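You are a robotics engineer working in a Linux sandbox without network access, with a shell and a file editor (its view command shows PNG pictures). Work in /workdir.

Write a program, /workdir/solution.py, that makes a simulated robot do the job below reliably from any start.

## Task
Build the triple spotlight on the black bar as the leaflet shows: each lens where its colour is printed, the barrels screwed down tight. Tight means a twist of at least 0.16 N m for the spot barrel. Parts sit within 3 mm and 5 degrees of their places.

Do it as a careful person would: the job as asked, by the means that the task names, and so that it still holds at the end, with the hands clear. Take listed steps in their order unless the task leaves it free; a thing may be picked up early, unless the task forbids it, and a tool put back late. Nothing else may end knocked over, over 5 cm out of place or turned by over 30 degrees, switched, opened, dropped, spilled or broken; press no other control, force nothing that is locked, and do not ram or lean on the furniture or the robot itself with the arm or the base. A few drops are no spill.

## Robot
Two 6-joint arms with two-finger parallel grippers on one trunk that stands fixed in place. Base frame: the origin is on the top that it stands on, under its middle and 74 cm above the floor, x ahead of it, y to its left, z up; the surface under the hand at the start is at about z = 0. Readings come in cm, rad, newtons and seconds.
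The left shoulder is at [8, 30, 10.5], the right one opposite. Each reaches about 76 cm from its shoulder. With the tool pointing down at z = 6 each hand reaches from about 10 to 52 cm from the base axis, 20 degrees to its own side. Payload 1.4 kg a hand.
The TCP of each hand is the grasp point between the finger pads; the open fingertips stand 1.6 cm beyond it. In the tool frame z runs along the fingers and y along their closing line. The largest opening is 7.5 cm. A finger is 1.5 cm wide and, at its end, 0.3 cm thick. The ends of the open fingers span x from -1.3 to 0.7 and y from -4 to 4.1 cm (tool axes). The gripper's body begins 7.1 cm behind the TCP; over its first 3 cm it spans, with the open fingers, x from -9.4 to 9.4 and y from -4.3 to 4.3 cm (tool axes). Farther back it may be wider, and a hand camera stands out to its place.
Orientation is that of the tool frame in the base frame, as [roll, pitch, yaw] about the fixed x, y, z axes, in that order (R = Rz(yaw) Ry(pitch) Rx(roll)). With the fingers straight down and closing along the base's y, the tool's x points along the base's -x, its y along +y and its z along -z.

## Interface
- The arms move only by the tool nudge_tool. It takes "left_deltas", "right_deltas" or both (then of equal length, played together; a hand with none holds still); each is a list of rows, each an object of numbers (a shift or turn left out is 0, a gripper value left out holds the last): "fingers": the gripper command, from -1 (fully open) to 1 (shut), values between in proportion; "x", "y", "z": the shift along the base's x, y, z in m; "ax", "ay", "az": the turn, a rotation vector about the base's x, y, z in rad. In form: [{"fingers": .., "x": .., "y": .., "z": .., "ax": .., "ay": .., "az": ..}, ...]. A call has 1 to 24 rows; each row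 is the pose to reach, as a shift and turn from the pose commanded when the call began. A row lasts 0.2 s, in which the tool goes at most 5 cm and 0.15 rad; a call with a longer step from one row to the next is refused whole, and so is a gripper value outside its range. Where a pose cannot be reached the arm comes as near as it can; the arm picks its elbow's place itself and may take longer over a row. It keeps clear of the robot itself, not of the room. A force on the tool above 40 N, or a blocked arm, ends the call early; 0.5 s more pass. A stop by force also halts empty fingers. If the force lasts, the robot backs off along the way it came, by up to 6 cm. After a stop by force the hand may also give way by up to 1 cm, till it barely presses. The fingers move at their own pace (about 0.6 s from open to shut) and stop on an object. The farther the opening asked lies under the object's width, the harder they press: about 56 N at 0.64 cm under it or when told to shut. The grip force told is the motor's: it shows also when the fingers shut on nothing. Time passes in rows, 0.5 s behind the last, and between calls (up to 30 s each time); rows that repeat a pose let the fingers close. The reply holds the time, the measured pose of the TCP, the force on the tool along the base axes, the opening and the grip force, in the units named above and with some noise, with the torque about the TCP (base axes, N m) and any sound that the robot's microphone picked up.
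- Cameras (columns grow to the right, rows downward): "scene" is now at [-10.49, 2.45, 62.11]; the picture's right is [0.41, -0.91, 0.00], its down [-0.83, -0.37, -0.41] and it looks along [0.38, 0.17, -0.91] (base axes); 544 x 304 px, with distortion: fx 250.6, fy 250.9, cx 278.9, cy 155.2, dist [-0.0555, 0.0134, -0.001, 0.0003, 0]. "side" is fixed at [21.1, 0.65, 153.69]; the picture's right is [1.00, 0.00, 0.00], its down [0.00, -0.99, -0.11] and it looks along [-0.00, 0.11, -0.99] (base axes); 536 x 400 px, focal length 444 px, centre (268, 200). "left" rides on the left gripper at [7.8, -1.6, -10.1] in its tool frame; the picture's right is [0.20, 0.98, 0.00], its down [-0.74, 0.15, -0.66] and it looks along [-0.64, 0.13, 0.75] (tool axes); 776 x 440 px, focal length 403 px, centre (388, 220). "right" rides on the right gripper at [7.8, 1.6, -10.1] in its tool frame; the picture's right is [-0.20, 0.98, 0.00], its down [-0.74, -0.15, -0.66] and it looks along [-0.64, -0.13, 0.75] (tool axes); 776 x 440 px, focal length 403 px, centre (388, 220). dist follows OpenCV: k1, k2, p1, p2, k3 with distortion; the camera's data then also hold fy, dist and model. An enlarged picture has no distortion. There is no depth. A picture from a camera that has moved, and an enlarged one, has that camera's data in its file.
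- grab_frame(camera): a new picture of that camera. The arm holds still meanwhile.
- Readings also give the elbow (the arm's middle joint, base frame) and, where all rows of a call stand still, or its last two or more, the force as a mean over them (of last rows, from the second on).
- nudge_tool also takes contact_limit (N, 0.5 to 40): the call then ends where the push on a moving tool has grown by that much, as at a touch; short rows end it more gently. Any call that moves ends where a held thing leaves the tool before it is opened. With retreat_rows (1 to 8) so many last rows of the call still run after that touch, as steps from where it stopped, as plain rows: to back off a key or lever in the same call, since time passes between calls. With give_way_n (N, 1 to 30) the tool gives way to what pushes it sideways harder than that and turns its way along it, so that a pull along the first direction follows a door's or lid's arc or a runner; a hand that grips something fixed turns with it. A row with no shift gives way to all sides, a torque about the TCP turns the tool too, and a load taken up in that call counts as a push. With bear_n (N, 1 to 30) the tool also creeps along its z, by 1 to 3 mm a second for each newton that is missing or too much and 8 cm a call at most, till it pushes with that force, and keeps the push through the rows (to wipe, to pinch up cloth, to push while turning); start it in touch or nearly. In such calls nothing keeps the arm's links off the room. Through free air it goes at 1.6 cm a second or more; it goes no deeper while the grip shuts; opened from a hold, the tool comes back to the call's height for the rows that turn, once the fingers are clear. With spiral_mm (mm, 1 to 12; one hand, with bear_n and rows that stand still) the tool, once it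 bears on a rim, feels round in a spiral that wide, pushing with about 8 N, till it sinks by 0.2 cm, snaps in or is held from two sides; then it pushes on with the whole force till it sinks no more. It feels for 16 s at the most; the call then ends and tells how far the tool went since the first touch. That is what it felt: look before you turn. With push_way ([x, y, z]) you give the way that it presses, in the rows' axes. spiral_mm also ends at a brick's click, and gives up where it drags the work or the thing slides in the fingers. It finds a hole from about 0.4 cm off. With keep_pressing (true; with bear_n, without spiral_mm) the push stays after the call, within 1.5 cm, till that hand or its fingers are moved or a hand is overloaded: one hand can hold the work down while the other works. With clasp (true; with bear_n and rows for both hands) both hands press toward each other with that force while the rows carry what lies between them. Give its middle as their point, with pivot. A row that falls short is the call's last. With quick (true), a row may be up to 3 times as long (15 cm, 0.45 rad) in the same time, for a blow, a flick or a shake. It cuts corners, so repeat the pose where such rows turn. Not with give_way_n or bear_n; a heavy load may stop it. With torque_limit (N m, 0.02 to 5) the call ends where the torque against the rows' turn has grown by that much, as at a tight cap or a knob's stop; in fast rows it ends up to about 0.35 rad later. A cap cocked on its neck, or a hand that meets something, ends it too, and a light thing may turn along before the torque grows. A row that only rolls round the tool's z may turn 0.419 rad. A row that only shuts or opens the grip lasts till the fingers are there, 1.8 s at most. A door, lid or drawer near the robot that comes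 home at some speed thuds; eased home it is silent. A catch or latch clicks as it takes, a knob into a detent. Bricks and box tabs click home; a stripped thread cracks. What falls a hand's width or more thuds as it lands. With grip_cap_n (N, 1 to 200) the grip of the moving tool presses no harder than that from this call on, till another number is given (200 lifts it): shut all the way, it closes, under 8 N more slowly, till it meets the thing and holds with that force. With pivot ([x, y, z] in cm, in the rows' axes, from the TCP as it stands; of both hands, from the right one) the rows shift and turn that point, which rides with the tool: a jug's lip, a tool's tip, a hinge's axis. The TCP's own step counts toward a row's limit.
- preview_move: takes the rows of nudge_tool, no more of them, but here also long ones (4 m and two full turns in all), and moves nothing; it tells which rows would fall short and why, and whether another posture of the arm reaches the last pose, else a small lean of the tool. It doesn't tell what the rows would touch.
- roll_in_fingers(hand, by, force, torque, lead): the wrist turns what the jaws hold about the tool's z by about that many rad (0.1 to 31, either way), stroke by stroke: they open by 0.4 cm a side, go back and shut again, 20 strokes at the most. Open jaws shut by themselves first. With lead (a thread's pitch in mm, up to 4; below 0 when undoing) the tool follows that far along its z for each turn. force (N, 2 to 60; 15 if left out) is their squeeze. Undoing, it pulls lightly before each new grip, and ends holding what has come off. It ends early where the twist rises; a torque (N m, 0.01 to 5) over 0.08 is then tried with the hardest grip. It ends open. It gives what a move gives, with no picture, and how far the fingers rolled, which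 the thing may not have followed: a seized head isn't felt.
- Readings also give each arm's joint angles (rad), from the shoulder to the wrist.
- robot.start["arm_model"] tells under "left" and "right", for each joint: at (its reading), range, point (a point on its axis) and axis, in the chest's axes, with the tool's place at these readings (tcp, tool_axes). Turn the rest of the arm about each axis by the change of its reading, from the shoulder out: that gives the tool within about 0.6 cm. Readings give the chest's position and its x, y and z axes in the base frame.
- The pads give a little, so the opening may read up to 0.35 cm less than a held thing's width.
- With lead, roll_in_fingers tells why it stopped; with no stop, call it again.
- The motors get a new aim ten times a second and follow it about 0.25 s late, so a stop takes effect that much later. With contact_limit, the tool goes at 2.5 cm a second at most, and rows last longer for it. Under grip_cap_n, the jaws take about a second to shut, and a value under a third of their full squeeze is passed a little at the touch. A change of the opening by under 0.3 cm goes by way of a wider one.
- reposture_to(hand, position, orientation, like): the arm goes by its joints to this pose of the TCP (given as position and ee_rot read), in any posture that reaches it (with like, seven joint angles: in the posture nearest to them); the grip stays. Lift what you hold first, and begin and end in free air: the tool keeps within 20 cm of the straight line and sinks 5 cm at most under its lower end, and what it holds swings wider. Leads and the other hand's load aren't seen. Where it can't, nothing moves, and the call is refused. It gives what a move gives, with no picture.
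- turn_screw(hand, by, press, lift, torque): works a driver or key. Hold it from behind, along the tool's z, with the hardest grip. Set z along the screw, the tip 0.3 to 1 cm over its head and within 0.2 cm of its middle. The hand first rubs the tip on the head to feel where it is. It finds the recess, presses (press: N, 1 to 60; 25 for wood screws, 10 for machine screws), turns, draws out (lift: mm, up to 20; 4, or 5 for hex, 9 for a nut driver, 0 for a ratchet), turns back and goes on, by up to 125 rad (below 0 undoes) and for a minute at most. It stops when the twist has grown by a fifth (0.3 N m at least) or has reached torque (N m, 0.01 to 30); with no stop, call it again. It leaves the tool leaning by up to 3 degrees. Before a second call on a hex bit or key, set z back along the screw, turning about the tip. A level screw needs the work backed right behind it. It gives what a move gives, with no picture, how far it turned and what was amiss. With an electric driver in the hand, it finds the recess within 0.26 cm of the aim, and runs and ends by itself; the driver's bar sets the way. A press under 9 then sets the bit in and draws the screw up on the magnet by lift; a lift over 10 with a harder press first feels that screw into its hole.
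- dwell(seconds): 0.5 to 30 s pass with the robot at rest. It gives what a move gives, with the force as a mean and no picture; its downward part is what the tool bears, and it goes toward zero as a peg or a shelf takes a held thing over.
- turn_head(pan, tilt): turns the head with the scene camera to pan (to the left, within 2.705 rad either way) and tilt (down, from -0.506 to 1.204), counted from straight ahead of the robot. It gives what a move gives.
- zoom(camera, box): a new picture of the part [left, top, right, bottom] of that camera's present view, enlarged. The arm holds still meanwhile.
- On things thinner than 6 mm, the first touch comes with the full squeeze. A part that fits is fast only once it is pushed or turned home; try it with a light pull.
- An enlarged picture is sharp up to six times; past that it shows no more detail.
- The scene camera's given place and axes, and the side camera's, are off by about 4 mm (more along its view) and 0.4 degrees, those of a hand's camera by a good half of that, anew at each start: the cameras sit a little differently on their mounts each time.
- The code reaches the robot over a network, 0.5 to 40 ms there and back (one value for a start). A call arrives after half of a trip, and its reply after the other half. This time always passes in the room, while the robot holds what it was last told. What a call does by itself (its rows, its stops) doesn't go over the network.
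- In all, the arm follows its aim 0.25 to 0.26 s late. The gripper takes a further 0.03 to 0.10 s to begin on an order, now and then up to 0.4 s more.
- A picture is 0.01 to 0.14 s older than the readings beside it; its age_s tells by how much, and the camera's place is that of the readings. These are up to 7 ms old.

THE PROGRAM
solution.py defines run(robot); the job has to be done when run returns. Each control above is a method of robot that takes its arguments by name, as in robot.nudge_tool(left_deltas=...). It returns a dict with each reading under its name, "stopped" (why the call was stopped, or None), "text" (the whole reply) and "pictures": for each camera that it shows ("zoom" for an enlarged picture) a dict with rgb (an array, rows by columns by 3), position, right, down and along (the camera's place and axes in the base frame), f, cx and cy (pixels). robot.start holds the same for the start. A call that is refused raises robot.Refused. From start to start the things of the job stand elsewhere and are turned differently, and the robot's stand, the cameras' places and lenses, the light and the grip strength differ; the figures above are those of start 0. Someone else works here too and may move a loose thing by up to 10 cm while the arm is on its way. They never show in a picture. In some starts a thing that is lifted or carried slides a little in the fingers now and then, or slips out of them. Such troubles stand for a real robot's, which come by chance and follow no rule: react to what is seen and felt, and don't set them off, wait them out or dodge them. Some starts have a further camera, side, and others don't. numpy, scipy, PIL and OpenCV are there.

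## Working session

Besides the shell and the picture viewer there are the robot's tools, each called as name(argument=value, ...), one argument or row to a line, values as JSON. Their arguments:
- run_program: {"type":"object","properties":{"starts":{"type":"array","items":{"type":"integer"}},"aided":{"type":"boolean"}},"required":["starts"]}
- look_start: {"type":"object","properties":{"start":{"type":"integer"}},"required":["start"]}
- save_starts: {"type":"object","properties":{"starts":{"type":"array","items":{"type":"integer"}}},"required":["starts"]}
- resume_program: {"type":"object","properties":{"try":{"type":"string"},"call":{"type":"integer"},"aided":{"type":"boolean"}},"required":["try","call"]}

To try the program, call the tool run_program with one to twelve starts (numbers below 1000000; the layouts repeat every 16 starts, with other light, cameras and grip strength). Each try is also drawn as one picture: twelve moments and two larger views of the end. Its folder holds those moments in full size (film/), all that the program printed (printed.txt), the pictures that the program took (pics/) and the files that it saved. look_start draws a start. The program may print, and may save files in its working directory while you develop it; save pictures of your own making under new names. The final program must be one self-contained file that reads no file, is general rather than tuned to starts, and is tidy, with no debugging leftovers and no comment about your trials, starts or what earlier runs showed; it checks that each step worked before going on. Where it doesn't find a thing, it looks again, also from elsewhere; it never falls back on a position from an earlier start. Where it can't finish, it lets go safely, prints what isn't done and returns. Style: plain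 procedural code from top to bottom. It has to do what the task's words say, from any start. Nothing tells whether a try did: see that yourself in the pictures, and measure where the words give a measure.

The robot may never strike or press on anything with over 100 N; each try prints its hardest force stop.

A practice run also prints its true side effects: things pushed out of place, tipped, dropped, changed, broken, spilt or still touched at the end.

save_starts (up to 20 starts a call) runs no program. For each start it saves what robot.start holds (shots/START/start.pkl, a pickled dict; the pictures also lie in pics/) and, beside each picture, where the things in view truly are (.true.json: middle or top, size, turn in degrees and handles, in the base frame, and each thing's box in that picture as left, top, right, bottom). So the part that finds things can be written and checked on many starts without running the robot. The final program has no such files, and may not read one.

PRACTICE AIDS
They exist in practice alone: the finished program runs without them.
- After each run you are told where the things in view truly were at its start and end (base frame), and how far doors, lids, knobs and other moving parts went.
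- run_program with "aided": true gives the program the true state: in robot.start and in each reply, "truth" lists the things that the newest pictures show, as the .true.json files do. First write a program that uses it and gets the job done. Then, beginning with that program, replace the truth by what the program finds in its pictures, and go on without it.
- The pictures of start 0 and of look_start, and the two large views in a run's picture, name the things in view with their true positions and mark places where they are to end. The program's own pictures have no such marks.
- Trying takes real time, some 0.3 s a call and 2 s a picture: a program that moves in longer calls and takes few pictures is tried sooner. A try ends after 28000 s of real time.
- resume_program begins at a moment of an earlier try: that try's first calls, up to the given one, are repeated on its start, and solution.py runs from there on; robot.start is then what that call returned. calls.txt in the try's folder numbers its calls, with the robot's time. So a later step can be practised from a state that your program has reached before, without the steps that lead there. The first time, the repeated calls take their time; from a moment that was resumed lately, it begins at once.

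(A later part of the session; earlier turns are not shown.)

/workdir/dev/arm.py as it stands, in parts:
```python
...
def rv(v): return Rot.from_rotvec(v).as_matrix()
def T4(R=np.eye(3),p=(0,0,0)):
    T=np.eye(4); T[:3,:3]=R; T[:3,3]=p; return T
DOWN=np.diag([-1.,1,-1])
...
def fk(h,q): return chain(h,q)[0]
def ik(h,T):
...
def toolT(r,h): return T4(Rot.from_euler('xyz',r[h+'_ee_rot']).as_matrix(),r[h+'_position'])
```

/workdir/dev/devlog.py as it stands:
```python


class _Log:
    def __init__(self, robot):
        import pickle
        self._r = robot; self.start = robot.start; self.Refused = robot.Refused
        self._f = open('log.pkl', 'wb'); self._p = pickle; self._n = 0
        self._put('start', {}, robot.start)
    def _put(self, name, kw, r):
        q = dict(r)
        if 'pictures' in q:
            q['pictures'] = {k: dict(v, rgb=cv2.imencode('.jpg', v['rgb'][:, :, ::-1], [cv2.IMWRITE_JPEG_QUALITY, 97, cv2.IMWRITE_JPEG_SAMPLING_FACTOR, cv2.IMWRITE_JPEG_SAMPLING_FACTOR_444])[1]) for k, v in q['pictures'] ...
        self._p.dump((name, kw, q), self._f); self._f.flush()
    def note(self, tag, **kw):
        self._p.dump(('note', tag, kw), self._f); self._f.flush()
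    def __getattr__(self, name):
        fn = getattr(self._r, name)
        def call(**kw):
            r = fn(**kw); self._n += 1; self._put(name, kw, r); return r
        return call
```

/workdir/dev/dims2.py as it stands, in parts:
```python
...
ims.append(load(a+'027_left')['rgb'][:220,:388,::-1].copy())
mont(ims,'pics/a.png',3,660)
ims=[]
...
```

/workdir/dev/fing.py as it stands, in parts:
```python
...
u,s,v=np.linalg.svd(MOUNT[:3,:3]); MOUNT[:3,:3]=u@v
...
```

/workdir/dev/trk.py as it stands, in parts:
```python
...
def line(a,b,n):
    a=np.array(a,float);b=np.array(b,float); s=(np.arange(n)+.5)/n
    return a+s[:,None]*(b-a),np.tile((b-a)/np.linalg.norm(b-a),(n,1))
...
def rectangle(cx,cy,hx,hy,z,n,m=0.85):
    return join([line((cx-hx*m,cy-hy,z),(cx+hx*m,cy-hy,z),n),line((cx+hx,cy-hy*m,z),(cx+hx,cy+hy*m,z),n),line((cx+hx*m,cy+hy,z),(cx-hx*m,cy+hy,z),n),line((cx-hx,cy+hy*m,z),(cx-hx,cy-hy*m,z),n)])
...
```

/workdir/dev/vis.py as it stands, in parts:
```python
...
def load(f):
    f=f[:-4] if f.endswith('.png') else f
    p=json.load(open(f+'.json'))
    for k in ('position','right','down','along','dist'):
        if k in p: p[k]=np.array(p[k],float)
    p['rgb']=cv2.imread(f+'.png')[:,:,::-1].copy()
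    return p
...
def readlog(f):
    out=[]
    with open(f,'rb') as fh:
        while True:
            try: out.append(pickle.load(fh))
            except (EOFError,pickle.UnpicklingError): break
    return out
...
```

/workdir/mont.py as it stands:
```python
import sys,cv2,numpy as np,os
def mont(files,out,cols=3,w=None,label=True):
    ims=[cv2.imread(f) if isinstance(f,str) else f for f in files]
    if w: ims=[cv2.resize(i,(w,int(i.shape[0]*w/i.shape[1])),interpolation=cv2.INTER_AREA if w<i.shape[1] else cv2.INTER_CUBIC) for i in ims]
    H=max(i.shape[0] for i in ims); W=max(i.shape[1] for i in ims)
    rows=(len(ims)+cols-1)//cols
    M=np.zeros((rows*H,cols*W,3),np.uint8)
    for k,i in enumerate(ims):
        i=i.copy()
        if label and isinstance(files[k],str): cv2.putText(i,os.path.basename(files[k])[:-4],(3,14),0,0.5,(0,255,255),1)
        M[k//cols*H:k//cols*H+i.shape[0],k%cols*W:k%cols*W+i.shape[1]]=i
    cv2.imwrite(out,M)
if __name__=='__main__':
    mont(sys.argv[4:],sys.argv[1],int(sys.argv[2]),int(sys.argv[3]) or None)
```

View /workdir/start0/pics/000_scene.png

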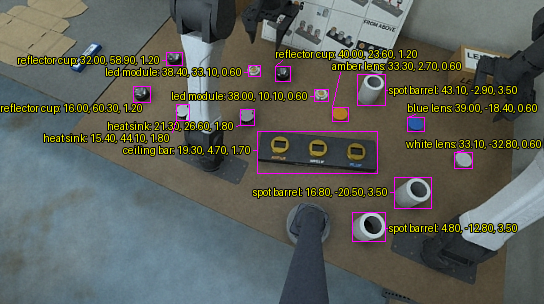

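```bash
cd /workdir && cat > dev/a5.py <<'E'
import sys,glob; sys.path.insert(0,'dev'); sys.path.insert(0,'.')
from vis import readlog
from arm import *
np.set_printoptions(linewidth=200,suppress=True,precision=1)
def plot(x,y,lim,title=''):
    im=np.full((250,250,3),255,np.uint8)
    cv2.line(im,(125,0),(125,250),(180,180,180)); cv2.line(im,(0,125),(250,125),(180,180,180)); cv2.line(im,(0,250),(250,0),(220,220,220)); cv2.rectangle(im,(0,0),(249,249),(0,0,0))
    for a,b in zip(x,y): cv2.circle(im,(int(125+125*a/lim),int(125-125*b/lim)),2,(0,0,200),-1)
    cv2.putText(im,title+' %g'%lim,(3,14),0,0.4,(0,0,0)); return im
rows=[]
for f in sorted(glob.glob('runs/%s_*/log.pkl'%sys.argv[1])):
  L=readlog(f)
  for h in ('left','right'):
    N=[(k,r) for n,k,r in L if n=='note' and r['h']==h]
    if not N: continue
    print(f,h)
    for tag in sorted(set(k for k,r in N)):
        e=np.array([r['q']-r['qc'] for k,r in N if k==tag])*1000; p=np.array([fk(h,r['q'])[:3,3]-fk(h,r['qc'])[:3,3] for k,r in N if k==tag])*10
        print('  ',tag,'mean',e.mean(0),'std',e.std(0),'pos std mm',p.std(0))
    S=[r for k,r in N if k=='step']
    if S: rows.append(np.hstack([plot([(b['qc'][j]-a['q'][j])*1000 for a,b in zip(S,S[1:])],[(b['q'][j]-a['q'][j])*1000 for a,b in zip(S,S[1:])],[30,100,70,90,60,60][j],'j%d'%(j+1)) for j in range(6)]))
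cv2.imwrite('pics/a.png',np.vstack(rows))
E
python3 dev/a5.py 008
```

```text
runs/008_start0/log.pkl left
   step mean [-1.5  3.7  1.4 -1.9  0.6  0.8] std [ 6.9 21.1 11.8 17.4 12.3 11.5] pos std mm [4.9 3.4 6.4]
runs/008_start25/log.pkl left
   step mean [ 0.1  3.   0.1 -0.1 -0.5  1.7] std [ 6.3 21.  12.8 20.2 12.2 11.8] pos std mm [5.4 3.8 6.7]
runs/008_start9/log.pkl left
   step mean [ 0.4  3.7 -1.7  1.3  0.8  2. ] std [ 6.2 21.7 11.7 18.8 12.4 11.3] pos std mm [5.3 3.3 6.5]
```

View /workdir/pics/a.png

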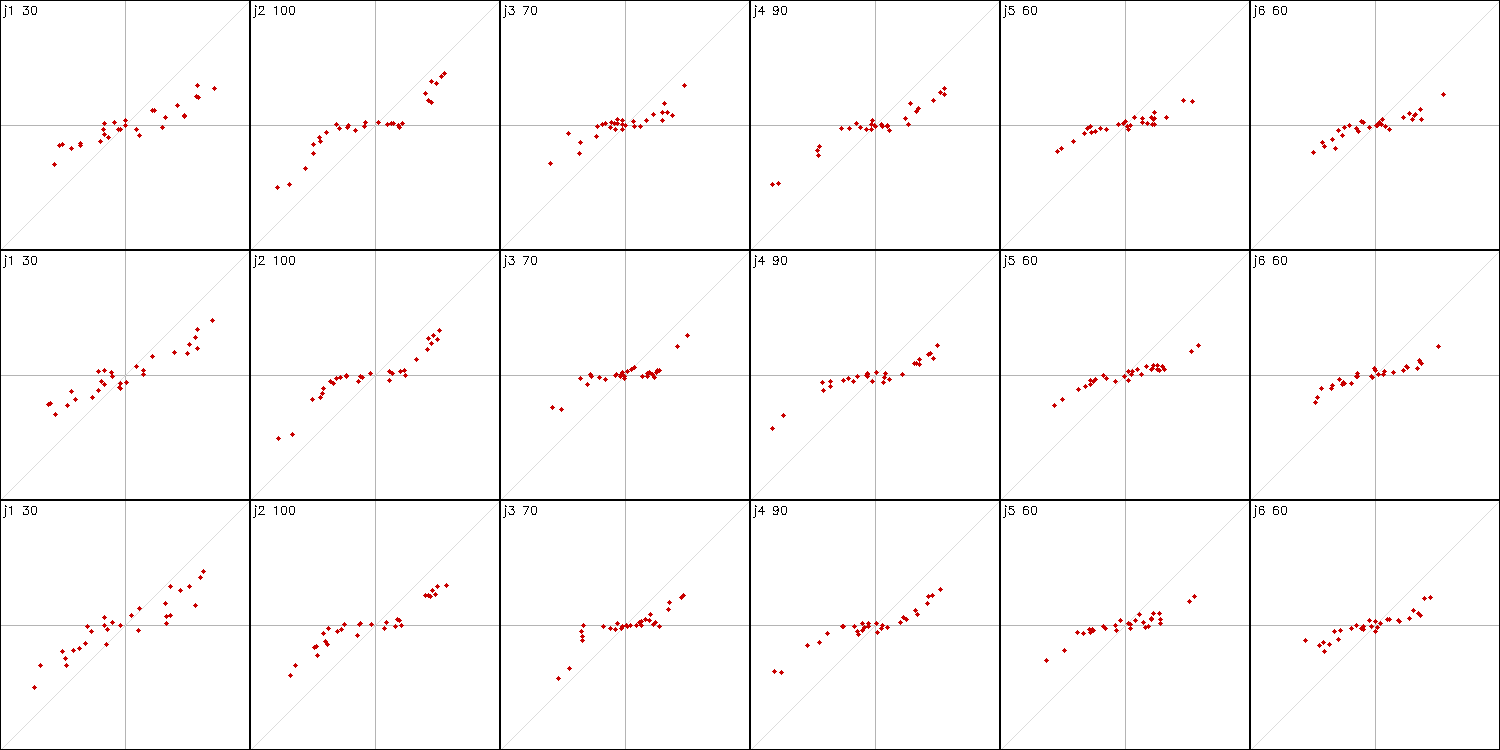

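```bash
cd /workdir && cat > dev/e4.py <<'E'
QC={}
def rows(h,qs,fingers=None):
    T0=fk(h,QC[h]); out=[]
    for q in qs:
        T=fk(h,q); w=Rot.from_matrix(T[:3,:3]@T0[:3,:3].T).as_rotvec()
        out.append(dict(zip(['x','y','z','ax','ay','az'],np.r_[(T[:3,3]-T0[:3,3])/100,w].tolist())))
    QC[h]=np.array(qs[-1]); return {h+'_deltas':out}
def run(robot):
    robot=_Log(robot); rng=np.random.default_rng(1)
    for h,P in (('left',[30,14,14]),('right',[36,-8,14])):
        T=T4(rv([0,0,0.3 if h=='right' else -0.3])@DOWN,P)
        robot.reposture_to(hand=h,position=P,orientation=Rot.from_matrix(T[:3,:3]).as_euler('xyz').tolist())
        q0=QC[h]=ik(h,T)
        def do(qs,tag):
            r=robot.nudge_tool(**rows(h,qs),quick=tag.startswith('dith')); robot.note(tag,h=h,qc=QC[h],q=ik(h,toolT(r,h)),qs=qs,F=r[h+'_force']); return r
        D=np.array([8,28,-18,-24,16,14])/1000
        for i in range(10):
            q=q0+D*rng.uniform(-1,1,6)
            do([q+D*a*(-1)**k for k,a in enumerate(np.linspace(2.0,0.5,16))]+[q],'dither1')
        for i in range(10):
            q=q0+D*rng.uniform(-1,1,6)
            do([q+D*a*(-1)**k for k,a in enumerate(np.linspace(2.0,0.6,11)) for _ in range(2)]+[q],'dither2')
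        D=np.abs(D)
        for i in range(12):
            q=q0+D*rng.uniform(-.3,.3,6); b=q-(D*2+0.02*np.array([.5,1,1,1,1,1]))*[1,1,-1,-1,1,1]
            do([(b+QC[h])/2,b,b]+[b+(q-b)*s for s in np.linspace(.2,1,5)],'ramp')
        for i in range(12):
            q=q0+D*rng.uniform(-.3,.3,6); b=q-(D*2+0.02*np.array([.5,1,1,1,1,1]))*[1,1,-1,-1,1,1]
            do([(b+QC[h])/2,b,b]+[b+(q-b)*s for s in [.4,.7,.8,.85,.9,.925,.95,.975,1]],'slow')
        do([QC[h]+(ik(h,T4(DOWN,[30,30 if h=='left' else -30,14]))-QC[h])*s for s in np.linspace(.1,1,10)],'away')
E
cat dev/arm.py dev/devlog.py dev/e4.py > solution.py
```

```text
(no output)
```

run_program(
  starts=[9,0],
  aided=true,
)

```text
start 9: the program crashed; ended at 156 s after 47 calls; force stops 0; side effects: none; picture: runs/009_start9/film.png
truly, at the start (base frame, cm): ceiling bar middle [33.2, 6.1, 1.7], turned 90.0 degrees; heat sink middle [13.3, 10.8, 1.8], turned -142.0 degrees; led module middle [42.4, 35.0, 0.6], turned -67.0 degrees; reflector cup middle [19.3, 19.5, 1.2], turned 18.0 degrees; amber lens middle [43.7, -11.9, 0.6], turned -137.0 degrees; heat sink middle [19.4, 52.1, 1.8], turned 160.0 degrees; led module middle [34.3, 46.4, 0.6], turned 169.0 degrees; reflector cup middle [19.3, 33.3, 1.2], turned -142.0 degrees; white lens middle [39.3, -46.7, 0.6], turned -99.0 degrees; heat sink middle [22.4, 7.5, 1.8], turned 4.0 degrees; led module middle [51.2, 41.2, 0.6], turned -107.0 degrees; reflector cup middle [63.0, 32.1, 1.2], turned 144.0 degrees; blue lens middle [20.9, -16.8, 0.6], turned 111.0 degrees; spot barrel middle [10.6, -4.4, 3.5], turned 28.0 degrees; spot barrel middle [44.6, -36.3, 3.5], turned -141.0 degrees; spot barrel middle [20.6, -41.0, 3.5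], turned -60.0 degrees
truly, at the end (base frame, cm): ceiling bar middle [33.2, 6.1, 1.7], turned 90.0 degrees; heat sink middle [13.3, 10.8, 1.8], turned -142.0 degrees; led module middle [42.4, 35.0, 0.6], turned -67.0 degrees; reflector cup middle [19.3, 19.5, 1.2], turned 18.0 degrees; amber lens middle [43.7, -11.9, 0.6], turned -137.0 degrees; heat sink middle [19.4, 52.1, 1.8], turned 160.0 degrees; led module middle [34.3, 46.4, 0.6], turned 169.0 degrees; reflector cup middle [19.3, 33.3, 1.2], turned -142.0 degrees; white lens middle [39.3, -46.7, 0.6], turned -99.0 degrees; heat sink middle [22.4, 7.5, 1.8], turned 4.0 degrees; led module middle [51.2, 41.2, 0.6], turned -107.0 degrees; reflector cup middle [63.0, 32.1, 1.2], turned 144.0 degrees; blue lens middle [20.9, -16.8, 0.6], turned 111.0 degrees; spot barrel middle [10.6, -4.4, 3.5], turned 28.0 degrees; spot barrel middle [44.6, -36.3, 3.5], turned -141.0 degrees; spot barrel middle [20.6, -41.0, 3.5], turned -60.0 degrees
Traceback (most recent call last):
  File "solution.py", line 60, in run
    robot.reposture_to(hand=h,position=P,orientation=Rot.from_matrix(T[:3,:3]).as_euler('xyz').tolist())
    ~~~~~~~~~~~~~~~~~~^^^^^^^^^^^^^^^^^^^^^^^^^^^^^^^^^^^^^^^^^^^^^^^^^^^^^^^^^^^^^^^^^^^^^^^^^^^^^^^^^^
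  File "solution.py", line 47, in call
    r = fn(**kw); self._n += 1; self._put(name, kw, r); return r
Refused: it found no way there; nothing moved

start 0: the program crashed; ended at 154 s after 47 calls; force stops 0; side effects: none; picture: runs/009_start0/film.png
truly, at the start (base frame, cm): ceiling bar middle [19.3, 4.7, 1.7], turned -72.0 degrees; heat sink middle [21.3, 26.6, 1.8], turned 123.0 degrees; led module middle [38.0, 10.1, 0.6], turned 9.0 degrees; reflector cup middle [16.0, 60.3, 1.2], turned 44.0 degrees; amber lens middle [33.3, 2.7, 0.6], turned 124.0 degrees; heat sink middle [15.4, 44.1, 1.8], turned 149.0 degrees; led module middle [38.4, 33.1, 0.6], turned 156.0 degrees; reflector cup middle [32.0, 58.9, 1.2], turned 44.0 degrees; white lens middle [33.1, -32.8, 0.6], turned 10.0 degrees; heat sink middle [32.2, 48.1, 1.8], turned -61.0 degrees; led module middle [46.6, 54.0, 0.6], turned 130.0 degrees; reflector cup middle [40.0, 23.6, 1.2], turned 110.0 degrees; blue lens middle [39.0, -18.4, 0.6], turned -171.0 degrees; spot barrel middle [4.8, -12.8, 3.5], turned -66.0 degrees; spot barrel middle [16.8, -20.5, 3.5], turned -125.0 degrees; spot barrel middle [43.1, -2.9, 3.5], turned -85.0 degrees
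truly, at the end (base frame, cm): ceiling bar middle [19.3, 4.7, 1.7], turned -72.0 degrees; heat sink middle [21.3, 26.6, 1.8], turned 123.0 degrees; led module middle [38.0, 10.1, 0.6], turned 9.0 degrees; reflector cup middle [16.0, 60.3, 1.2], turned 44.0 degrees; amber lens middle [33.3, 2.7, 0.6], turned 124.0 degrees; heat sink middle [15.4, 44.1, 1.8], turned 149.0 degrees; led module middle [38.4, 33.1, 0.6], turned 156.0 degrees; reflector cup middle [32.0, 58.9, 1.2], turned 44.0 degrees; white lens middle [33.1, -32.8, 0.6], turned 10.0 degrees; heat sink middle [32.2, 48.1, 1.8], turned -61.0 degrees; led module middle [46.6, 54.0, 0.6], turned 130.0 degrees; reflector cup middle [40.0, 23.6, 1.2], turned 110.0 degrees; blue lens middle [39.0, -18.4, 0.6], turned -171.0 degrees; spot barrel middle [4.8, -12.8, 3.5], turned -66.0 degrees; spot barrel middle [16.8, -20.5, 3.5], turned -125.0 degrees; spot barrel middle [43.1, -2.9, 3.5], turned -85.0 degrees
Traceback (most recent call last):
  File "solution.py", line 60, in run
    robot.reposture_to(hand=h,position=P,orientation=Rot.from_matrix(T[:3,:3]).as_euler('xyz').tolist())
    ~~~~~~~~~~~~~~~~~~^^^^^^^^^^^^^^^^^^^^^^^^^^^^^^^^^^^^^^^^^^^^^^^^^^^^^^^^^^^^^^^^^^^^^^^^^^^^^^^^^^
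  File "solution.py", line 47, in call
    r = fn(**kw); self._n += 1; self._put(name, kw, r); return r
Refused: it found no way there; nothing moved
```

```bash
cd /workdir && python3 dev/a5.py 009 2>&1 | head -20; python3 - <<'E'
import sys; sys.path.insert(0,'dev')
from arm import *
print(ik('right',T4(rv([0,0,.3])@DOWN,[36,-8,14])), ik('left',T4(rv([0,0,-.3])@DOWN,[30,14,14])))
E
tail -5 runs/009_start9/calls.txt | cut -c1-300
```

```text
runs/009_start0/log.pkl left
   away mean [-12.7  26.8 -13.7  18.3 -18.  -19.3] std [0. 0. 0. 0. 0. 0.] pos std mm [0. 0. 0.]
   dither1 mean [-0.   6.4  0.8 -1.8  1.6  1.9] std [2.1 6.3 3.4 3.7 5.4 2.8] pos std mm [1.5 0.9 1.9]
   dither2 mean [ 0.2  4.4 -0.1  0.6  0.4 -0.4] std [2.2 3.2 3.9 2.4 1.7 2.6] pos std mm [0.6 0.9 0.9]
   ramp mean [ -9.2 -19.1  19.4  18.6 -19.1 -14.9] std [1.8 3.7 4.9 3.1 2.  1.7] pos std mm [0.6 0.4 0.3]
   slow mean [ -8.5 -15.3  13.7  21.2 -16.7 -12.5] std [1.3 2.4 3.8 3.2 1.8 2.7] pos std mm [0.4 0.3 0.4]
runs/009_start9/log.pkl left
   away mean [ -6.5  26.8 -18.9  25.4 -18.1 -15.1] std [0. 0. 0. 0. 0. 0.] pos std mm [0. 0. 0.]
   dither1 mean [ 1.   8.6 -0.9 -0.7  0.8  2.8] std [2.9 5.  5.  6.3 5.5 2.6] pos std mm [1.1 1.6 1.8]
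   dither2 mean [-0.3  3.6  1.7 -0.7  0.9  0.4] std [1.8 3.2 3.8 3.1 0.9 2.2] pos std mm [1.  0.8 0.8]
   ramp mean [ -8.5 -18.3  20.4  25.6 -20.5 -15.2] std [1.7 2.5 2.9 2.  2.1 2.5] pos std mm [0.6 0.4 0.4]
   slow mean [ -8.8 -16.3  15.5  27.8 -17.5 -13.5] std [1.2 2.4 2.6 2.6 1.7 2.8] pos std mm [0.4 0.4 0.4]
Traceback (most recent call last):
  File "/workdir/dev/a5.py", line 22, in <module>
    cv2.imwrite('pics/a.png',np.vstack(rows))
                             ~~~~~~~~~^^^^^^
ValueError: need at least one array to concatenate
[ 0.5980143   0.59549588  0.9885764   1.55752038 -0.          0.2980143 ] [-0.55022128  0.22645314  1.51293302  1.40220649 -0.         -0.25022128]
42 144.7 s nudge_tool
43 147.6 s nudge_tool
44 150.6 s nudge_tool
45 153.5 s nudge_tool
46 156.1 s nudge_tool
```

```bash
cd /workdir && ls runs/006_start9/pics runs/006_start4/pics | head -80 | tr '\n' ' '; cat dev/e2.py; cat dev/dims.py | head -60
```

```text
runs/006_start4/pics: 000_left.json 000_left.png 000_right.json 000_right.png 000_scene.json 000_scene.png 000_side.json 000_side.png 004_left.json 004_left.png 005_zoom.json 005_zoom.png 011_right.json 011_right.png 012_zoom.json 012_zoom.png  runs/006_start9/pics: 000_left.json 000_left.png 000_right.json 000_right.png 000_scene.json 000_scene.png 000_side.json 000_side.png 004_left.json 004_left.png 005_zoom.json 005_zoom.png 011_left.json 011_left.png 012_zoom.json 012_zoom.png def proj(p,P):
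    d=np.array(P)-p['position']; z=d@p['along']
    return p['cx']+p['f']*(d@p['right'])/z, p['cy']+p['f']*(d@p['down'])/z
def run(robot):
    robot=_Log(robot)
    for h in ('left','right'):
        CMD[h]=(pose(robot.start,h)[0],DOWN)
    bar=[t for t in robot.start['truth'] if t['name']=='ceiling bar'][0]
    if abs(bar['centre'][1]-6.1)<.2:
        jobs=[('left',(63,32.1,1.2),(52,30,5),0.15),('left',(51.2,41.2,.6),(45,36,4.5),0.35)]
    else:
        jobs=[('left',(49.8,16.7,1.8),(44,24,5),-0.6),('right',(52.2,-46.3,.6),(45,-43,4.5),-0.35)]
    for h,X,P,yaw in jobs:
        R=rv([0,0,yaw])@rv([0,-0.7,0])@DOWN
        move(robot,h,[36,CMD[h][0][1],14]); move(robot,h,[P[0],P[1],16],R)
        r=move(robot,h,P); show(r,h)
        p=robot.grab_frame(camera=h)['pictures'][h]; u,v=proj(p,X)
        w=90; robot.zoom(camera=h,box=[int(u-w),int(v-w*.57),int(u+w),int(v+w*.57)])
        move(robot,h,[P[0],P[1],16],R)
import sys; sys.path.insert(0,'dev'); sys.path.insert(0,'.')
from vis import readlog,pic,load
from trk import *
from mont import mont
from scipy.optimize import least_squares
np.set_printoptions(linewidth=200,suppress=True,precision=3)
def arc(r,z,eye,side,n=80,c=(0,0),m=0.0):
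    X,D=ring(r,z,n,c); e=eye[:2]-np.array(c); f=((X[:,:2]-c)@e/r-r)/np.linalg.norm(e)
    return (X,D,(f*side>m) if side else np.ones(n,bool))
def corr(p,T,X,D,L):
    img=cv2.GaussianBlur(np.sqrt(p['rgb'].astype(np.float32)),(0,0),1.0)
    C=X@T[:3,:3].T+T[:3,3]; uv=pix(p,C); t=pix(p,C+0.01*D@T[:3,:3].T)-uv
    t/=np.linalg.norm(t,axis=1)[:,None]; n=np.c_[t[:,1],-t[:,0]]
    s=np.arange(-L-1,L+1.01,0.5)
    prof=sum(sample(img,uv[:,None]+s[None,:,None]*n[:,None]+k*t[:,None]) for k in (-1.5,0,1.5))/3
    g=np.linalg.norm(prof[:,2:]-prof[:,:-2],axis=2); s=s[1:-1]
    pk=(g[:,1:-1]>=g[:,2:])&(g[:,1:-1]>g[:,:-2])
    sc=np.where(pk,np.sqrt(g[:,1:-1])*np.exp(-0.5*(s[1:-1]/L)**2),0); k=sc.argmax(1)+1; i=np.arange(len(k))
    a,b,c=g[i,k-1],g[i,k],g[i,k+1]; d=s[k]+0.25*(a-c)/np.minimum(a-2*b+c,-1e-9)
    H,W=img.shape[:2]
    w=np.clip(b/0.3,0,1)*(sc.max(1)>0)*(uv[:,0]>3)*(uv[:,0]<W-3)*(uv[:,1]>3)*(uv[:,1]<H-3)
    return uv+d[:,None]*n,n,w
def coarse(p,T,X,D,rng=2.0):
    img=cv2.GaussianBlur(np.sqrt(p['rgb'].astype(np.float32)),(0,0),2.5)
    gx=cv2.Sobel(img,-1,1,0); gy=cv2.Sobel(img,-1,0,1); best=(-1,)
    for sc in np.arange(.88,1.13,.02):
        T1=T.copy(); T1[:3,3]*=sc
        C=X@T1[:3,:3].T+T1[:3,3]; uv=pix(p,C); t=pix(p,C+0.01*D@T1[:3,:3].T)-uv; t/=np.linalg.norm(t,axis=1)[:,None]
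        m=rng*p['f']/T1[2,3]; g=np.arange(-m,m,3.); S=np.stack(np.meshgrid(g,g),-1).reshape(-1,2)
        S=S[:32000]
        q=uv[None]+S[:,None]; v=np.sqrt(np.linalg.norm(sample(gx,q)*t[:,1,None]-sample(gy,q)*t[:,0,None],axis=2)).mean(1)
        k=v.argmax()
        if v[k]>best[0]:
            T2=T1.copy(); T2[:2,3]+=S[k]*T1[2,3]/p['f']; best=(v[k],T2)
    return best[1]
def bundle(views,model,d0,free,reach=(12,8,5,3,2,2),out='pics/a.png',rng=1.5):
    Ts=[];d=dict(d0); eyes=[]
    for p,W in views:
        T=np.linalg.inv(camT(p))@W; eye=np.linalg.inv(T)[:3,3]; eyes.append(eye)
        E=model(d,eye); X,D=join([(e[0][e[2]],e[1][e[2]]) for e in E]); Ts.append(coarse(p,T,X,D,rng) if rng else T)
    for it,L in enumerate(reach):
        obs=[]
        for (p,W),T in zip(views,Ts):
            eye=np.linalg.inv(T)[:3,3]; E=model(d,eye); X,D=join([(e[0][e[2]],e[1][e[2]]) for e in E]); obs.append((eye,[e[2] for e in E])+corr(p,T,X,D,L))
        fr=free if it>1 else []
        def get(x):
            dd=dict(d); dd.update({k:d[k]+x[i] for i,k in enumerate(fr)}); y=x[len(fr):].reshape(-1,6)
            return dd,[T@T4(rv(v[3:]*0.3),v[:3]) for T,v in zip(Ts,y)]
        def f(x):
            dd,TT=get(x); r=[x*0.5]
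            for (p,W),T,(eye,m,q,n,w) in zip(views,TT,obs):
                X=np.vstack([e[0][k] for e,k in zip(model(dd,eye),m)]); r.append(((pix(p,X@T[:3,:3].T+T[:3,3])-q)*n).sum(1)*w)
            return np.concatenate(r)
        d,Ts=get(least_squares(f,np.zeros(len(fr)+6*len(views)),loss='cauchy',f_scale=L*0.2,max_nfev=30).x)
    print({k:round(float(v),3) for k,v in d.items()})
    ims=[]
    for (p,W),T in zip(views,Ts):
        im=p['rgb'][:,:,::-1].copy(); eye=np.linalg.inv(T)[:3,3]
        for e in model(d,eye):
            for q in pix(p,e[0][e[2]]@T[:3,:3].T+T[:3,3]): cv2.circle(im,(int(q[0]*16-8),int(q[1]*16-8)),16,(0,0,255),-1,cv2.LINE_AA,4)
```

```bash
cd /workdir && python3 mont.py pics/a.png 2 0 runs/006_start9/pics/005_zoom.png runs/006_start9/pics/012_zoom.png runs/006_start4/pics/005_zoom.png runs/006_start4/pics/012_zoom.png runs/006_start4/pics/004_left.png start0/pics/000_left.png; ls runs/007_start9/pics runs/005_start9/pics runs/003_start9/pics | tr '\n' ' '; cat shots/0/pics/000_scene.true.json | head -c 900
```

```text
runs/003_start9/pics: 000_left.json 000_left.png 000_right.json 000_right.png 000_scene.json 000_scene.png 000_side.json 000_side.png 002_scene.json 002_scene.png 003_zoom.json 003_zoom.png 004_zoom.json 004_zoom.png 005_zoom.json 005_zoom.png 006_zoom.json 006_zoom.png 007_zoom.json 007_zoom.png 008_zoom.json 008_zoom.png 009_zoom.json 009_zoom.png 010_zoom.json 010_zoom.png 011_left.json 011_left.png 012_zoom.json 012_zoom.png 014_left.json 014_left.png 015_zoom.json 015_zoom.png 019_left.json 019_left.png 020_zoom.json 020_zoom.png 022_left.json 022_left.png 023_zoom.json 023_zoom.png 024_left.json 024_left.png 025_zoom.json 025_zoom.png 027_left.json 027_left.png 028_zoom.json 028_zoom.png 031_left.json 031_left.png 032_zoom.json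 032_zoom.png  runs/005_start9/pics: 000_left.json 000_left.png 000_right.json 000_right.png 000_scene.json 000_scene.png 000_side.json 000_side.png 010_left.json 010_left.png 013_left.json 013_left.png 016_left.json 016_left.png 020_left.json 020_left.png 023_left.json 023_left.png 026_left.json 026_left.png 029_left.json 029_left.png 033_left.json 033_left.png 036_left.json 036_left.png 039_left.json 039_left.png 043_left.json 043_left.png 046_left.json 046_left.png 049_left.json 049_left.png 052_left.json 052_left.png 056_left.json 056_left.png 059_left.json 059_left.png 062_left.json 062_left.png 066_left.json 066_left.png 069_left.json 069_left.png 072_left.json 072_left.png 075_left.json 075_left.png 079_left.json 079_left.png 082_left.json 082_left.png 085_left.json 085_left.png 089_left.json 089_left.png 092_left.json 092_left.png 095_left.json 095_left.png 098_left.json 098_left.png 102_left.json 102_left.png 105_left.json 105_left.png 108_left.json 108_left.png 112_left.json 112_left.png 115_left.json 115_left.png 118_left.json 118_left.png 121_left.json 121_left.png 125_left.json 125_left.png 128_left.json 128_left.png 131_left.json 131_left.png 135_left.json 135_left.png 138_left.json 138_left.png 141_left.json 141_left.png 144_left.json 144_left.png 148_left.json 148_left.png 151_left.json 151_left.png 154_left.json 154_left.png 158_left.json 158_left.png 161_left.json 161_left.png 164_left.json 164_left.png 167_left.json 167_left.png 171_left.json 171_left.png 174_left.json 174_left.png 177_left.json 177_left.png 181_left.json 181_left.png 184_left.json 184_left.png 187_left.json 187_left.png 190_left.json 190_left.png 194_left.json 194_left.png 197_left.json 197_left.png 200_left.json 200_left.png 204_left.json 204_left.png 206_left.json 206_left.png 208_left.json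 208_left.png 210_left.json 210_left.png 213_left.json 213_left.png 215_left.json 215_left.png 217_left.json 217_left.png 219_left.json 219_left.png 222_left.json 222_left.png 224_left.json 224_left.png 226_left.json 226_left.png 228_left.json 228_left.png 231_left.json 231_left.png 233_left.json 233_left.png 235_left.json 235_left.png 238_left.json 238_left.png 240_left.json 240_left.png 242_left.json 242_left.png 245_left.json 245_left.png 247_left.json 247_left.png 249_left.json 249_left.png 252_left.json 252_left.png 254_left.json 254_left.png 256_left.json 256_left.png 258_left.json 258_left.png  runs/007_start9/pics: 000_left.json 000_left.png 000_right.json 000_right.png 000_scene.json 000_scene.png 000_side.json 000_side.png 003_left.json 003_left.png 005_left.json 005_left.png 007_left.json 007_left.png 010_left.json 010_left.png 012_left.json 012_left.png 015_right.json 015_right.png 017_right.json 017_right.png 020_right.json 020_right.png 022_right.json 022_right.png 024_right.json 024_right.png 029_right.json 029_right.png 031_right.json 031_right.png 032_zoom.json 032_zoom.png {"time_s": 0.0, "things": [{"name": "ceiling bar", "centre": [19.3, 4.7, 1.7], "size": [31.0, 8.5, 3.4], "yaw": -72.0, "tilt": 0, "foot_top_z": [0.0, 3.4], "box": [257, 131, 377, 173]}, {"name": "heat sink", "centre": [21.3, 26.6, 1.8], "size": [4.2, 4.2, 3.6], "yaw": 123.0, "tilt": 0, "foot_top_z": [0.0, 3.6], "box": [240, 109, 254, 125]}, {"name": "led module", "centre": [38.0, 10.1, 0.6], "size": [4.0, 4.0, 1.2], "yaw": 9.0, "tilt": 0, "foot_top_z": [0.0, 1.2], "box": [314, 89, 328, 101]}, {"name": "reflector cup", "centre": [16.0, 60.3, 1.2], "size": [4.4, 4.4, 2.3], "yaw": 44.0, "tilt": 0, "foot_top_z": [0.0, 2.3], "box": [133, 86, 150, 102]}, {"name": "amber lens", "centre": [33.3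, 2.7, 0.6], "size": [4.4, 4.4, 1.2], "yaw": 124.0, "tilt": 0, "foot_top_z": [0.0, 1.2], "box": [332, 107, 348, 121]}, {"name": "heat sink", "centre": [15.4, 44.1, 1.8], "size": [4.2, 4.2, 3.6], "yaw": 149
```

View /workdir/pics/a.png

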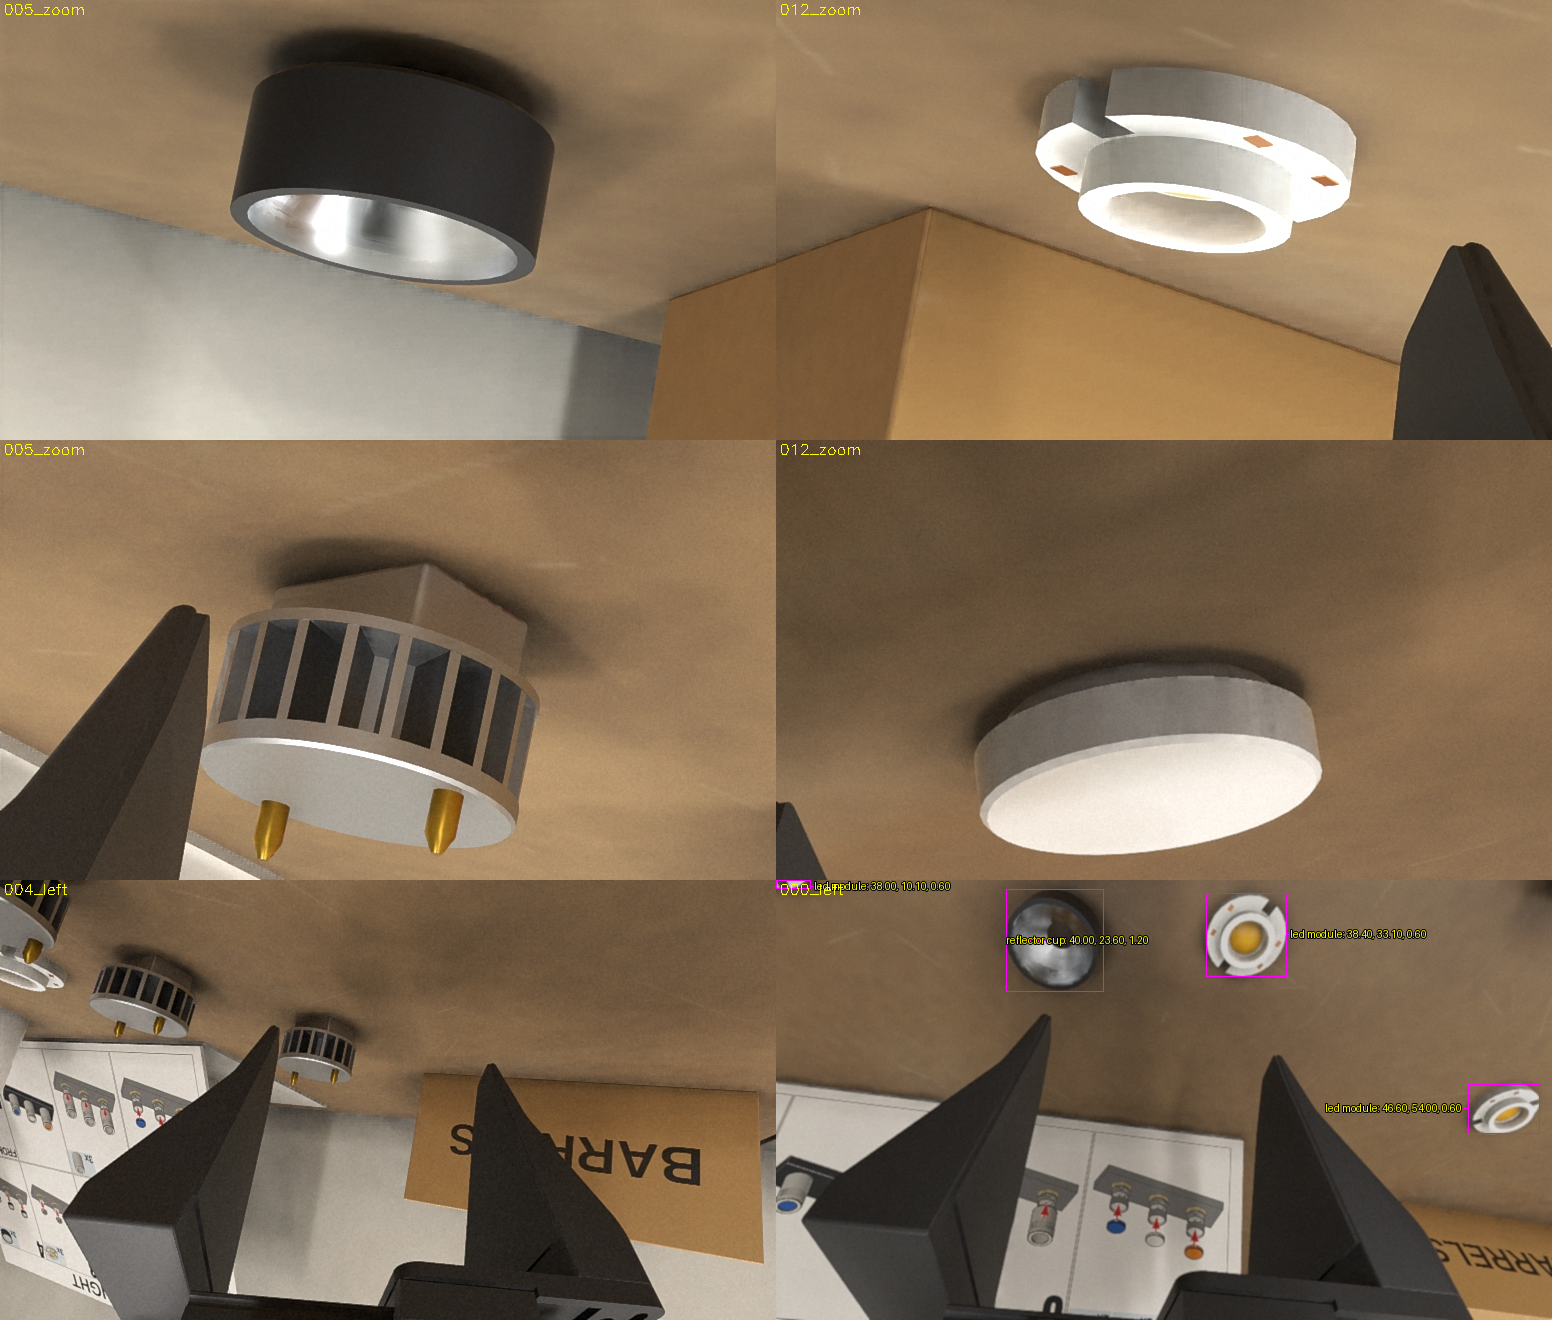

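```bash
cd /workdir && cat dev/fing.py dev/dims2.py; python3 - <<'E'
import pickle,numpy as np
for s in range(16):
    d=pickle.load(open(f'shots/{s}/start.pkl','rb'))
    print(s,{k:(v['rgb'].shape[:2],round(v['f']),'dist' in v) for k,v in d['pictures'].items()},np.round(d['pictures']['scene']['position'],1),d['head pan, tilt'] if 'head pan, tilt' in d else [k for k in d if 'head' in k])
print(d.keys())
E
```

```text
import sys; sys.path.insert(0,'dev'); sys.path.insert(0,'.')
from dims import *
MOUNT=T4(np.array([[0.2027,-0.7385,-0.6431],[0.9792,0.1530,0.1329],[0.0002,-0.6567,0.7542]]),(7.81,-1.61,-10.09))
u,s,v=np.linalg.svd(MOUNT[:3,:3]); MOUNT[:3,:3]=u@v
print(Rot.from_matrix(MOUNT[:3,:3]).as_rotvec(),Rot.from_matrix(MOUNT[:3,:3]).as_euler('xyz',degrees=True))
P=dict(f=403.4,cx=388,cy=220)
def back(uv,y):
    d=MOUNT[:3,:3]@np.array([(uv[0]-388)/403.4,(uv[1]-220)/403.4,1]); return MOUNT[:3,3]+d*(y-MOUNT[1,3])/d[1]
# polylines in start 9 left picture, opening 7.49: (pixel, guessed distance outward from the pad)
lines=[(-1,[((279,140),0),((276,180),0),((262,250),0),((224,420),0)]),(-1,[((270,137),.25),((228,184),.9),((50,323),3.0)]),
       (1,[((502,178),0),((492,202),0),((485,270),0),((478,385),0)]),(1,[((511,179),.25),((545,236),.8),((650,345),3.0)])]
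V0=[np.array([back(uv,s*(3.745+dy))-[0,s*3.745,0] for uv,dy in pts]) for s,pts in lines]
for v in V0: print(v)
a='runs/007_start9/pics/'
views=[(load(a+n),w,g,m) for n,w,g,m in [('003_left',7.49,0,0),('005_left',4.49,0,0),('007_left',2.61,0,0),('015_right',7.49,1,1),('017_right',4.49,1,1),('020_right',2.61,1,1)]]
g=2
for s in range(16):
    if s==9: continue
    for m,h in enumerate(('left','right')): views.append((load(f'shots/{s}/pics/000_{h}'),7.5,g,m)); g+=1
for p,w,_,m in views:
    if m: p['rgb']=p['rgb'][:,::-1].copy()

def model(v,w):
    xo,zt,x1,x2,z2,x3,d3i,d1,d2,z3,d3=v; L=[]
    for s in (-1,1):
        I=np.array([(xo,0,zt),(x1,0,zt),(x2,0,z2),(x3,d3i,-3.4)]); O=np.array([(xo,d1,zt),(xo,d2,z3),(xo,d3,-4.6)])
        for A in (I,O):
            A=(A+[0,w/2,0])*[1,s,1]; L+=[line(A[i],A[i+1],10) for i in range(len(A)-1)]
    return join(L)
v0=np.array([.58,1.47,-.45,-1.8,.12,-4.76,.14,.28,.75,-1.25,2.15]); n=len(v0)
x=np.zeros(n+6*g)
def unpack(x): return v0+x[:n],x[n:].reshape(g,6)
def cam(o): return np.linalg.inv(T4(rv(o[3:]*0.018),o[:3]+MOUNT[:3,3])@T4(MOUNT[:3,:3]))
for L in (16,12,8,5,3,2,2):
    V,off=unpack(x); obs=[corr(p,cam(off[gi]),*model(V,w),L) for p,w,gi,m in views]
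    def f(x):
        V,off=unpack(x); r=[x[:n]*(100 if L>10 else 2),x[n:]*2,off.mean(0)*100]; M={w:model(V,w)[0] for w in set(v[1] for v in views)}
        for (p,w,gi,m),(q,nn,ww) in zip(views,obs):
            T=cam(off[gi]); r.append(((pix(p,M[w]@T[:3,:3].T+T[:3,3])-q)*nn).sum(1)*ww)
        return np.concatenate(r)
    o=least_squares(f,x,loss='cauchy',f_scale=L*.3,max_nfev=8); x=o.x
V,off=unpack(x); print(V,np.median(np.abs(o.fun)))
print(off.std(0),off[:2])
import sys; sys.path.insert(0,'dev'); sys.path.insert(0,'.')
from dims import *
a='runs/003_start9/pics/'; ims=[]
def bar(d,eye):
    E=[]
    for k in (-1,0,1):
        c=(k*d['s'],0)
        E+=[arc(d['r'],3.4,eye,0,48,c),arc(d['rb'],d['h'],eye,1,48,c,m=.1)]
        X,D=rectangle(c[0],0,d['px'],d['py'],3.4,8); E.append((X,D,np.ones(len(X),bool)))
    for s in (-1,1):
        E.append(ln((-15,s*d['w'],d['hb']),(15,s*d['w'],d['hb']),40,s*eye[1]<4))
        E.append(ln((-15,s*d['w0'],0),(15,s*d['w0'],0),40,s*eye[1]>5))
        E.append(ln((s*d['l'],-4,d['hb']),(s*d['l'],4,d['hb']),14,s*eye[0]<15))
    return E
L=readlog('runs/005_start9/log.pkl'); G=[pic(r) for n,k,r in L if n=='grab_frame']
import pickle; cal=pickle.load(open('dev/cal1.pkl','rb'))
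V=[]
for i in (0,25,58,60,65,66,68,78):
    p=G[i]; note,q,tool,tt,_=cal[i]; V.append((p,tool@np.linalg.inv(tt)@W(33.2,6.1,90)))
ims=bundle(V,bar,dict(s=10,r=2.35,rb=2.38,h=2.2,px=1.54,py=1.04,w=4.25,w0=4.25,hb=2.15,l=15.5),['r','rb','h','px','py','w','w0','hb','l'],rng=0,reach=(5,4,4,3,2,2,2))
ims+=bundle([(load(a+'020_zoom'),W(33.2,6.1,90)),(load(a+'023_zoom'),W(33.2,6.1,90))],bar,dict(s=10,r=2.35,rb=2.38,h=2.2,px=1.54,py=1.04,w=4.25,w0=4.25,hb=2.15,l=15.5),['rb','h','px','py','w'],rng=1.5)
def barrel(d,eye):
    E=[arc(d['R'],7,eye,0),arc(d['ri'],7,eye,0),arc(2.8,0,eye,1)]
    X,D,m=arc(d['rb'],0,eye,-1); h=X+(eye-X)*7/eye[2]; E.append((X,D,m&(np.hypot(h[:,0],h[:,1])<1.8)))
    return E
ims+=bundle([(load(a+'010_zoom'),W(10.6,-4.4,0))],barrel,dict(R=2.78,ri=1.93,rb=2.42),['R','ri','rb'],rng=1)
ims.append(load(a+'027_left')['rgb'][:220,:388,::-1].copy())
mont(ims,'pics/a.png',3,660)
ims=[]
for h in ('left','right'):
  for s in range(0,16,2):
    p=load(f'shots/{s}/pics/000_{h}'); 
    im=p['rgb'][100:220,:,::-1]; im=np.hstack([im[:,230:310],im[:,470:550]]); ims.append(cv2.resize(im,None,fx=3,fy=3,interpolation=cv2.INTER_CUBIC))
mont(ims,'pics/b.png',4)
0 {'scene': ((304, 544), 251, True), 'right': ((440, 776), 403, False), 'left': ((440, 776), 403, False), 'side': ((400, 536), 444, False)} [-10.5   2.4  62.1] [0.417, 1.148]
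1 {'scene': ((304, 544), 218, True), 'right': ((440, 776), 403, False), 'left': ((440, 776), 403, False), 'side': ((400, 536), 421, False)} [-9.7 -2.2 62.7] [-0.339, 1.058]
2 {'scene': ((304, 544), 205, True), 'right': ((440, 776), 403, False), 'left': ((440, 776), 403, False), 'side': ((400, 536), 506, False)} [-9.3  0.2 62.8] [0.03, 1.045]
3 {'scene': ((304, 544), 244, True), 'right': ((440, 776), 403, False), 'left': ((440, 776), 403, False), 'side': ((400, 536), 550, False)} [-9.2 -1.2 63. ] [-0.168, 1.018]
4 {'scene': ((304, 544), 252, True), 'right': ((440, 776), 403, False), 'left': ((440, 776), 403, False), 'side': ((400, 536), 398, False)} [-9.7 -1.8 62.6] [-0.278, 1.07]
5 {'scene': ((304, 544), 229, True), 'right': ((440, 776), 403, False), 'left': ((440, 776), 403, False), 'side': ((400, 536), 303, False)} [-8.5 -2.2 64.1] [-0.288, 0.866]
6 {'scene': ((304, 544), 233, True), 'right': ((440, 776), 403, False), 'left': ((440, 776), 403, False), 'side': ((400, 536), 411, False)} [-8.5 -0.4 63.7] [-0.056, 0.918]
7 {'scene': ((304, 544), 235, True), 'right': ((440, 776), 403, False), 'left': ((440, 776), 403, False), 'side': ((400, 536), 431, False)} [-9.   0.2 63.1] [0.023, 0.997]
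8 {'scene': ((304, 544), 256, True), 'right': ((440, 776), 403, False), 'left': ((440, 776), 403, False), 'side': ((400, 536), 544, False)} [-9.  -0.8 63.1] [-0.11, 0.991]
9 {'scene': ((304, 544), 259, True), 'right': ((440, 776), 403, False), 'left': ((440, 776), 403, False), 'side': ((400, 536), 398, False)} [-8.8  0.6 63.3] [0.077, 0.967]
10 {'scene': ((304, 544), 273, True), 'right': ((440, 776), 403, False), 'left': ((440, 776), 403, False), 'side': ((400, 536), 540, False)} [-9.2 -0.5 62.9] [-0.066, 1.028]
11 {'scene': ((304, 544), 273, True), 'right': ((440, 776), 403, False), 'left': ((440, 776), 403, False), 'side': ((400, 536), 523, False)} [-10.1  -0.5  62. ] [-0.089, 1.157]
12 {'scene': ((304, 544), 219, True), 'right': ((440, 776), 403, False), 'left': ((440, 776), 403, False), 'side': ((400, 536), 550, False)} [-9.5  2.4 63. ] [0.354, 1.016]
13 {'scene': ((304, 544), 257, True), 'right': ((440, 776), 403, False), 'left': ((440, 776), 403, False), 'side': ((400, 536), 550, False)} [-9.2 -2.7 63.4] [-0.374, 0.949]
14 {'scene': ((304, 544), 202, True), 'right': ((440, 776), 403, False), 'left': ((440, 776), 403, False), 'side': ((400, 536), 430, False)} [-9.4 -0.8 62.7] [-0.115, 1.059]
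15 {'scene': ((304, 544), 248, True), 'right': ((440, 776), 403, False), 'left': ((440, 776), 403, False), 'side': ((400, 536), 406, False)} [-9.4 -1.2 62.8] [-0.18, 1.045]
dict_keys(['stopped', 'text', 'time', 'left_position', 'left_ee_rot', 'left_force', 'left_wrist_torque', 'left_grip_width', 'left_gripper_force', 'left_joint angles', 'left_elbow', 'right_position', 'right_ee_rot', 'right_force', 'right_wrist_torque', 'right_grip_width', 'right_gripper_force', 'right_joint angles', 'right_elbow', 'chest position', 'chest axes', 'head pan, tilt', 'pictures', 'arm_model'])
```

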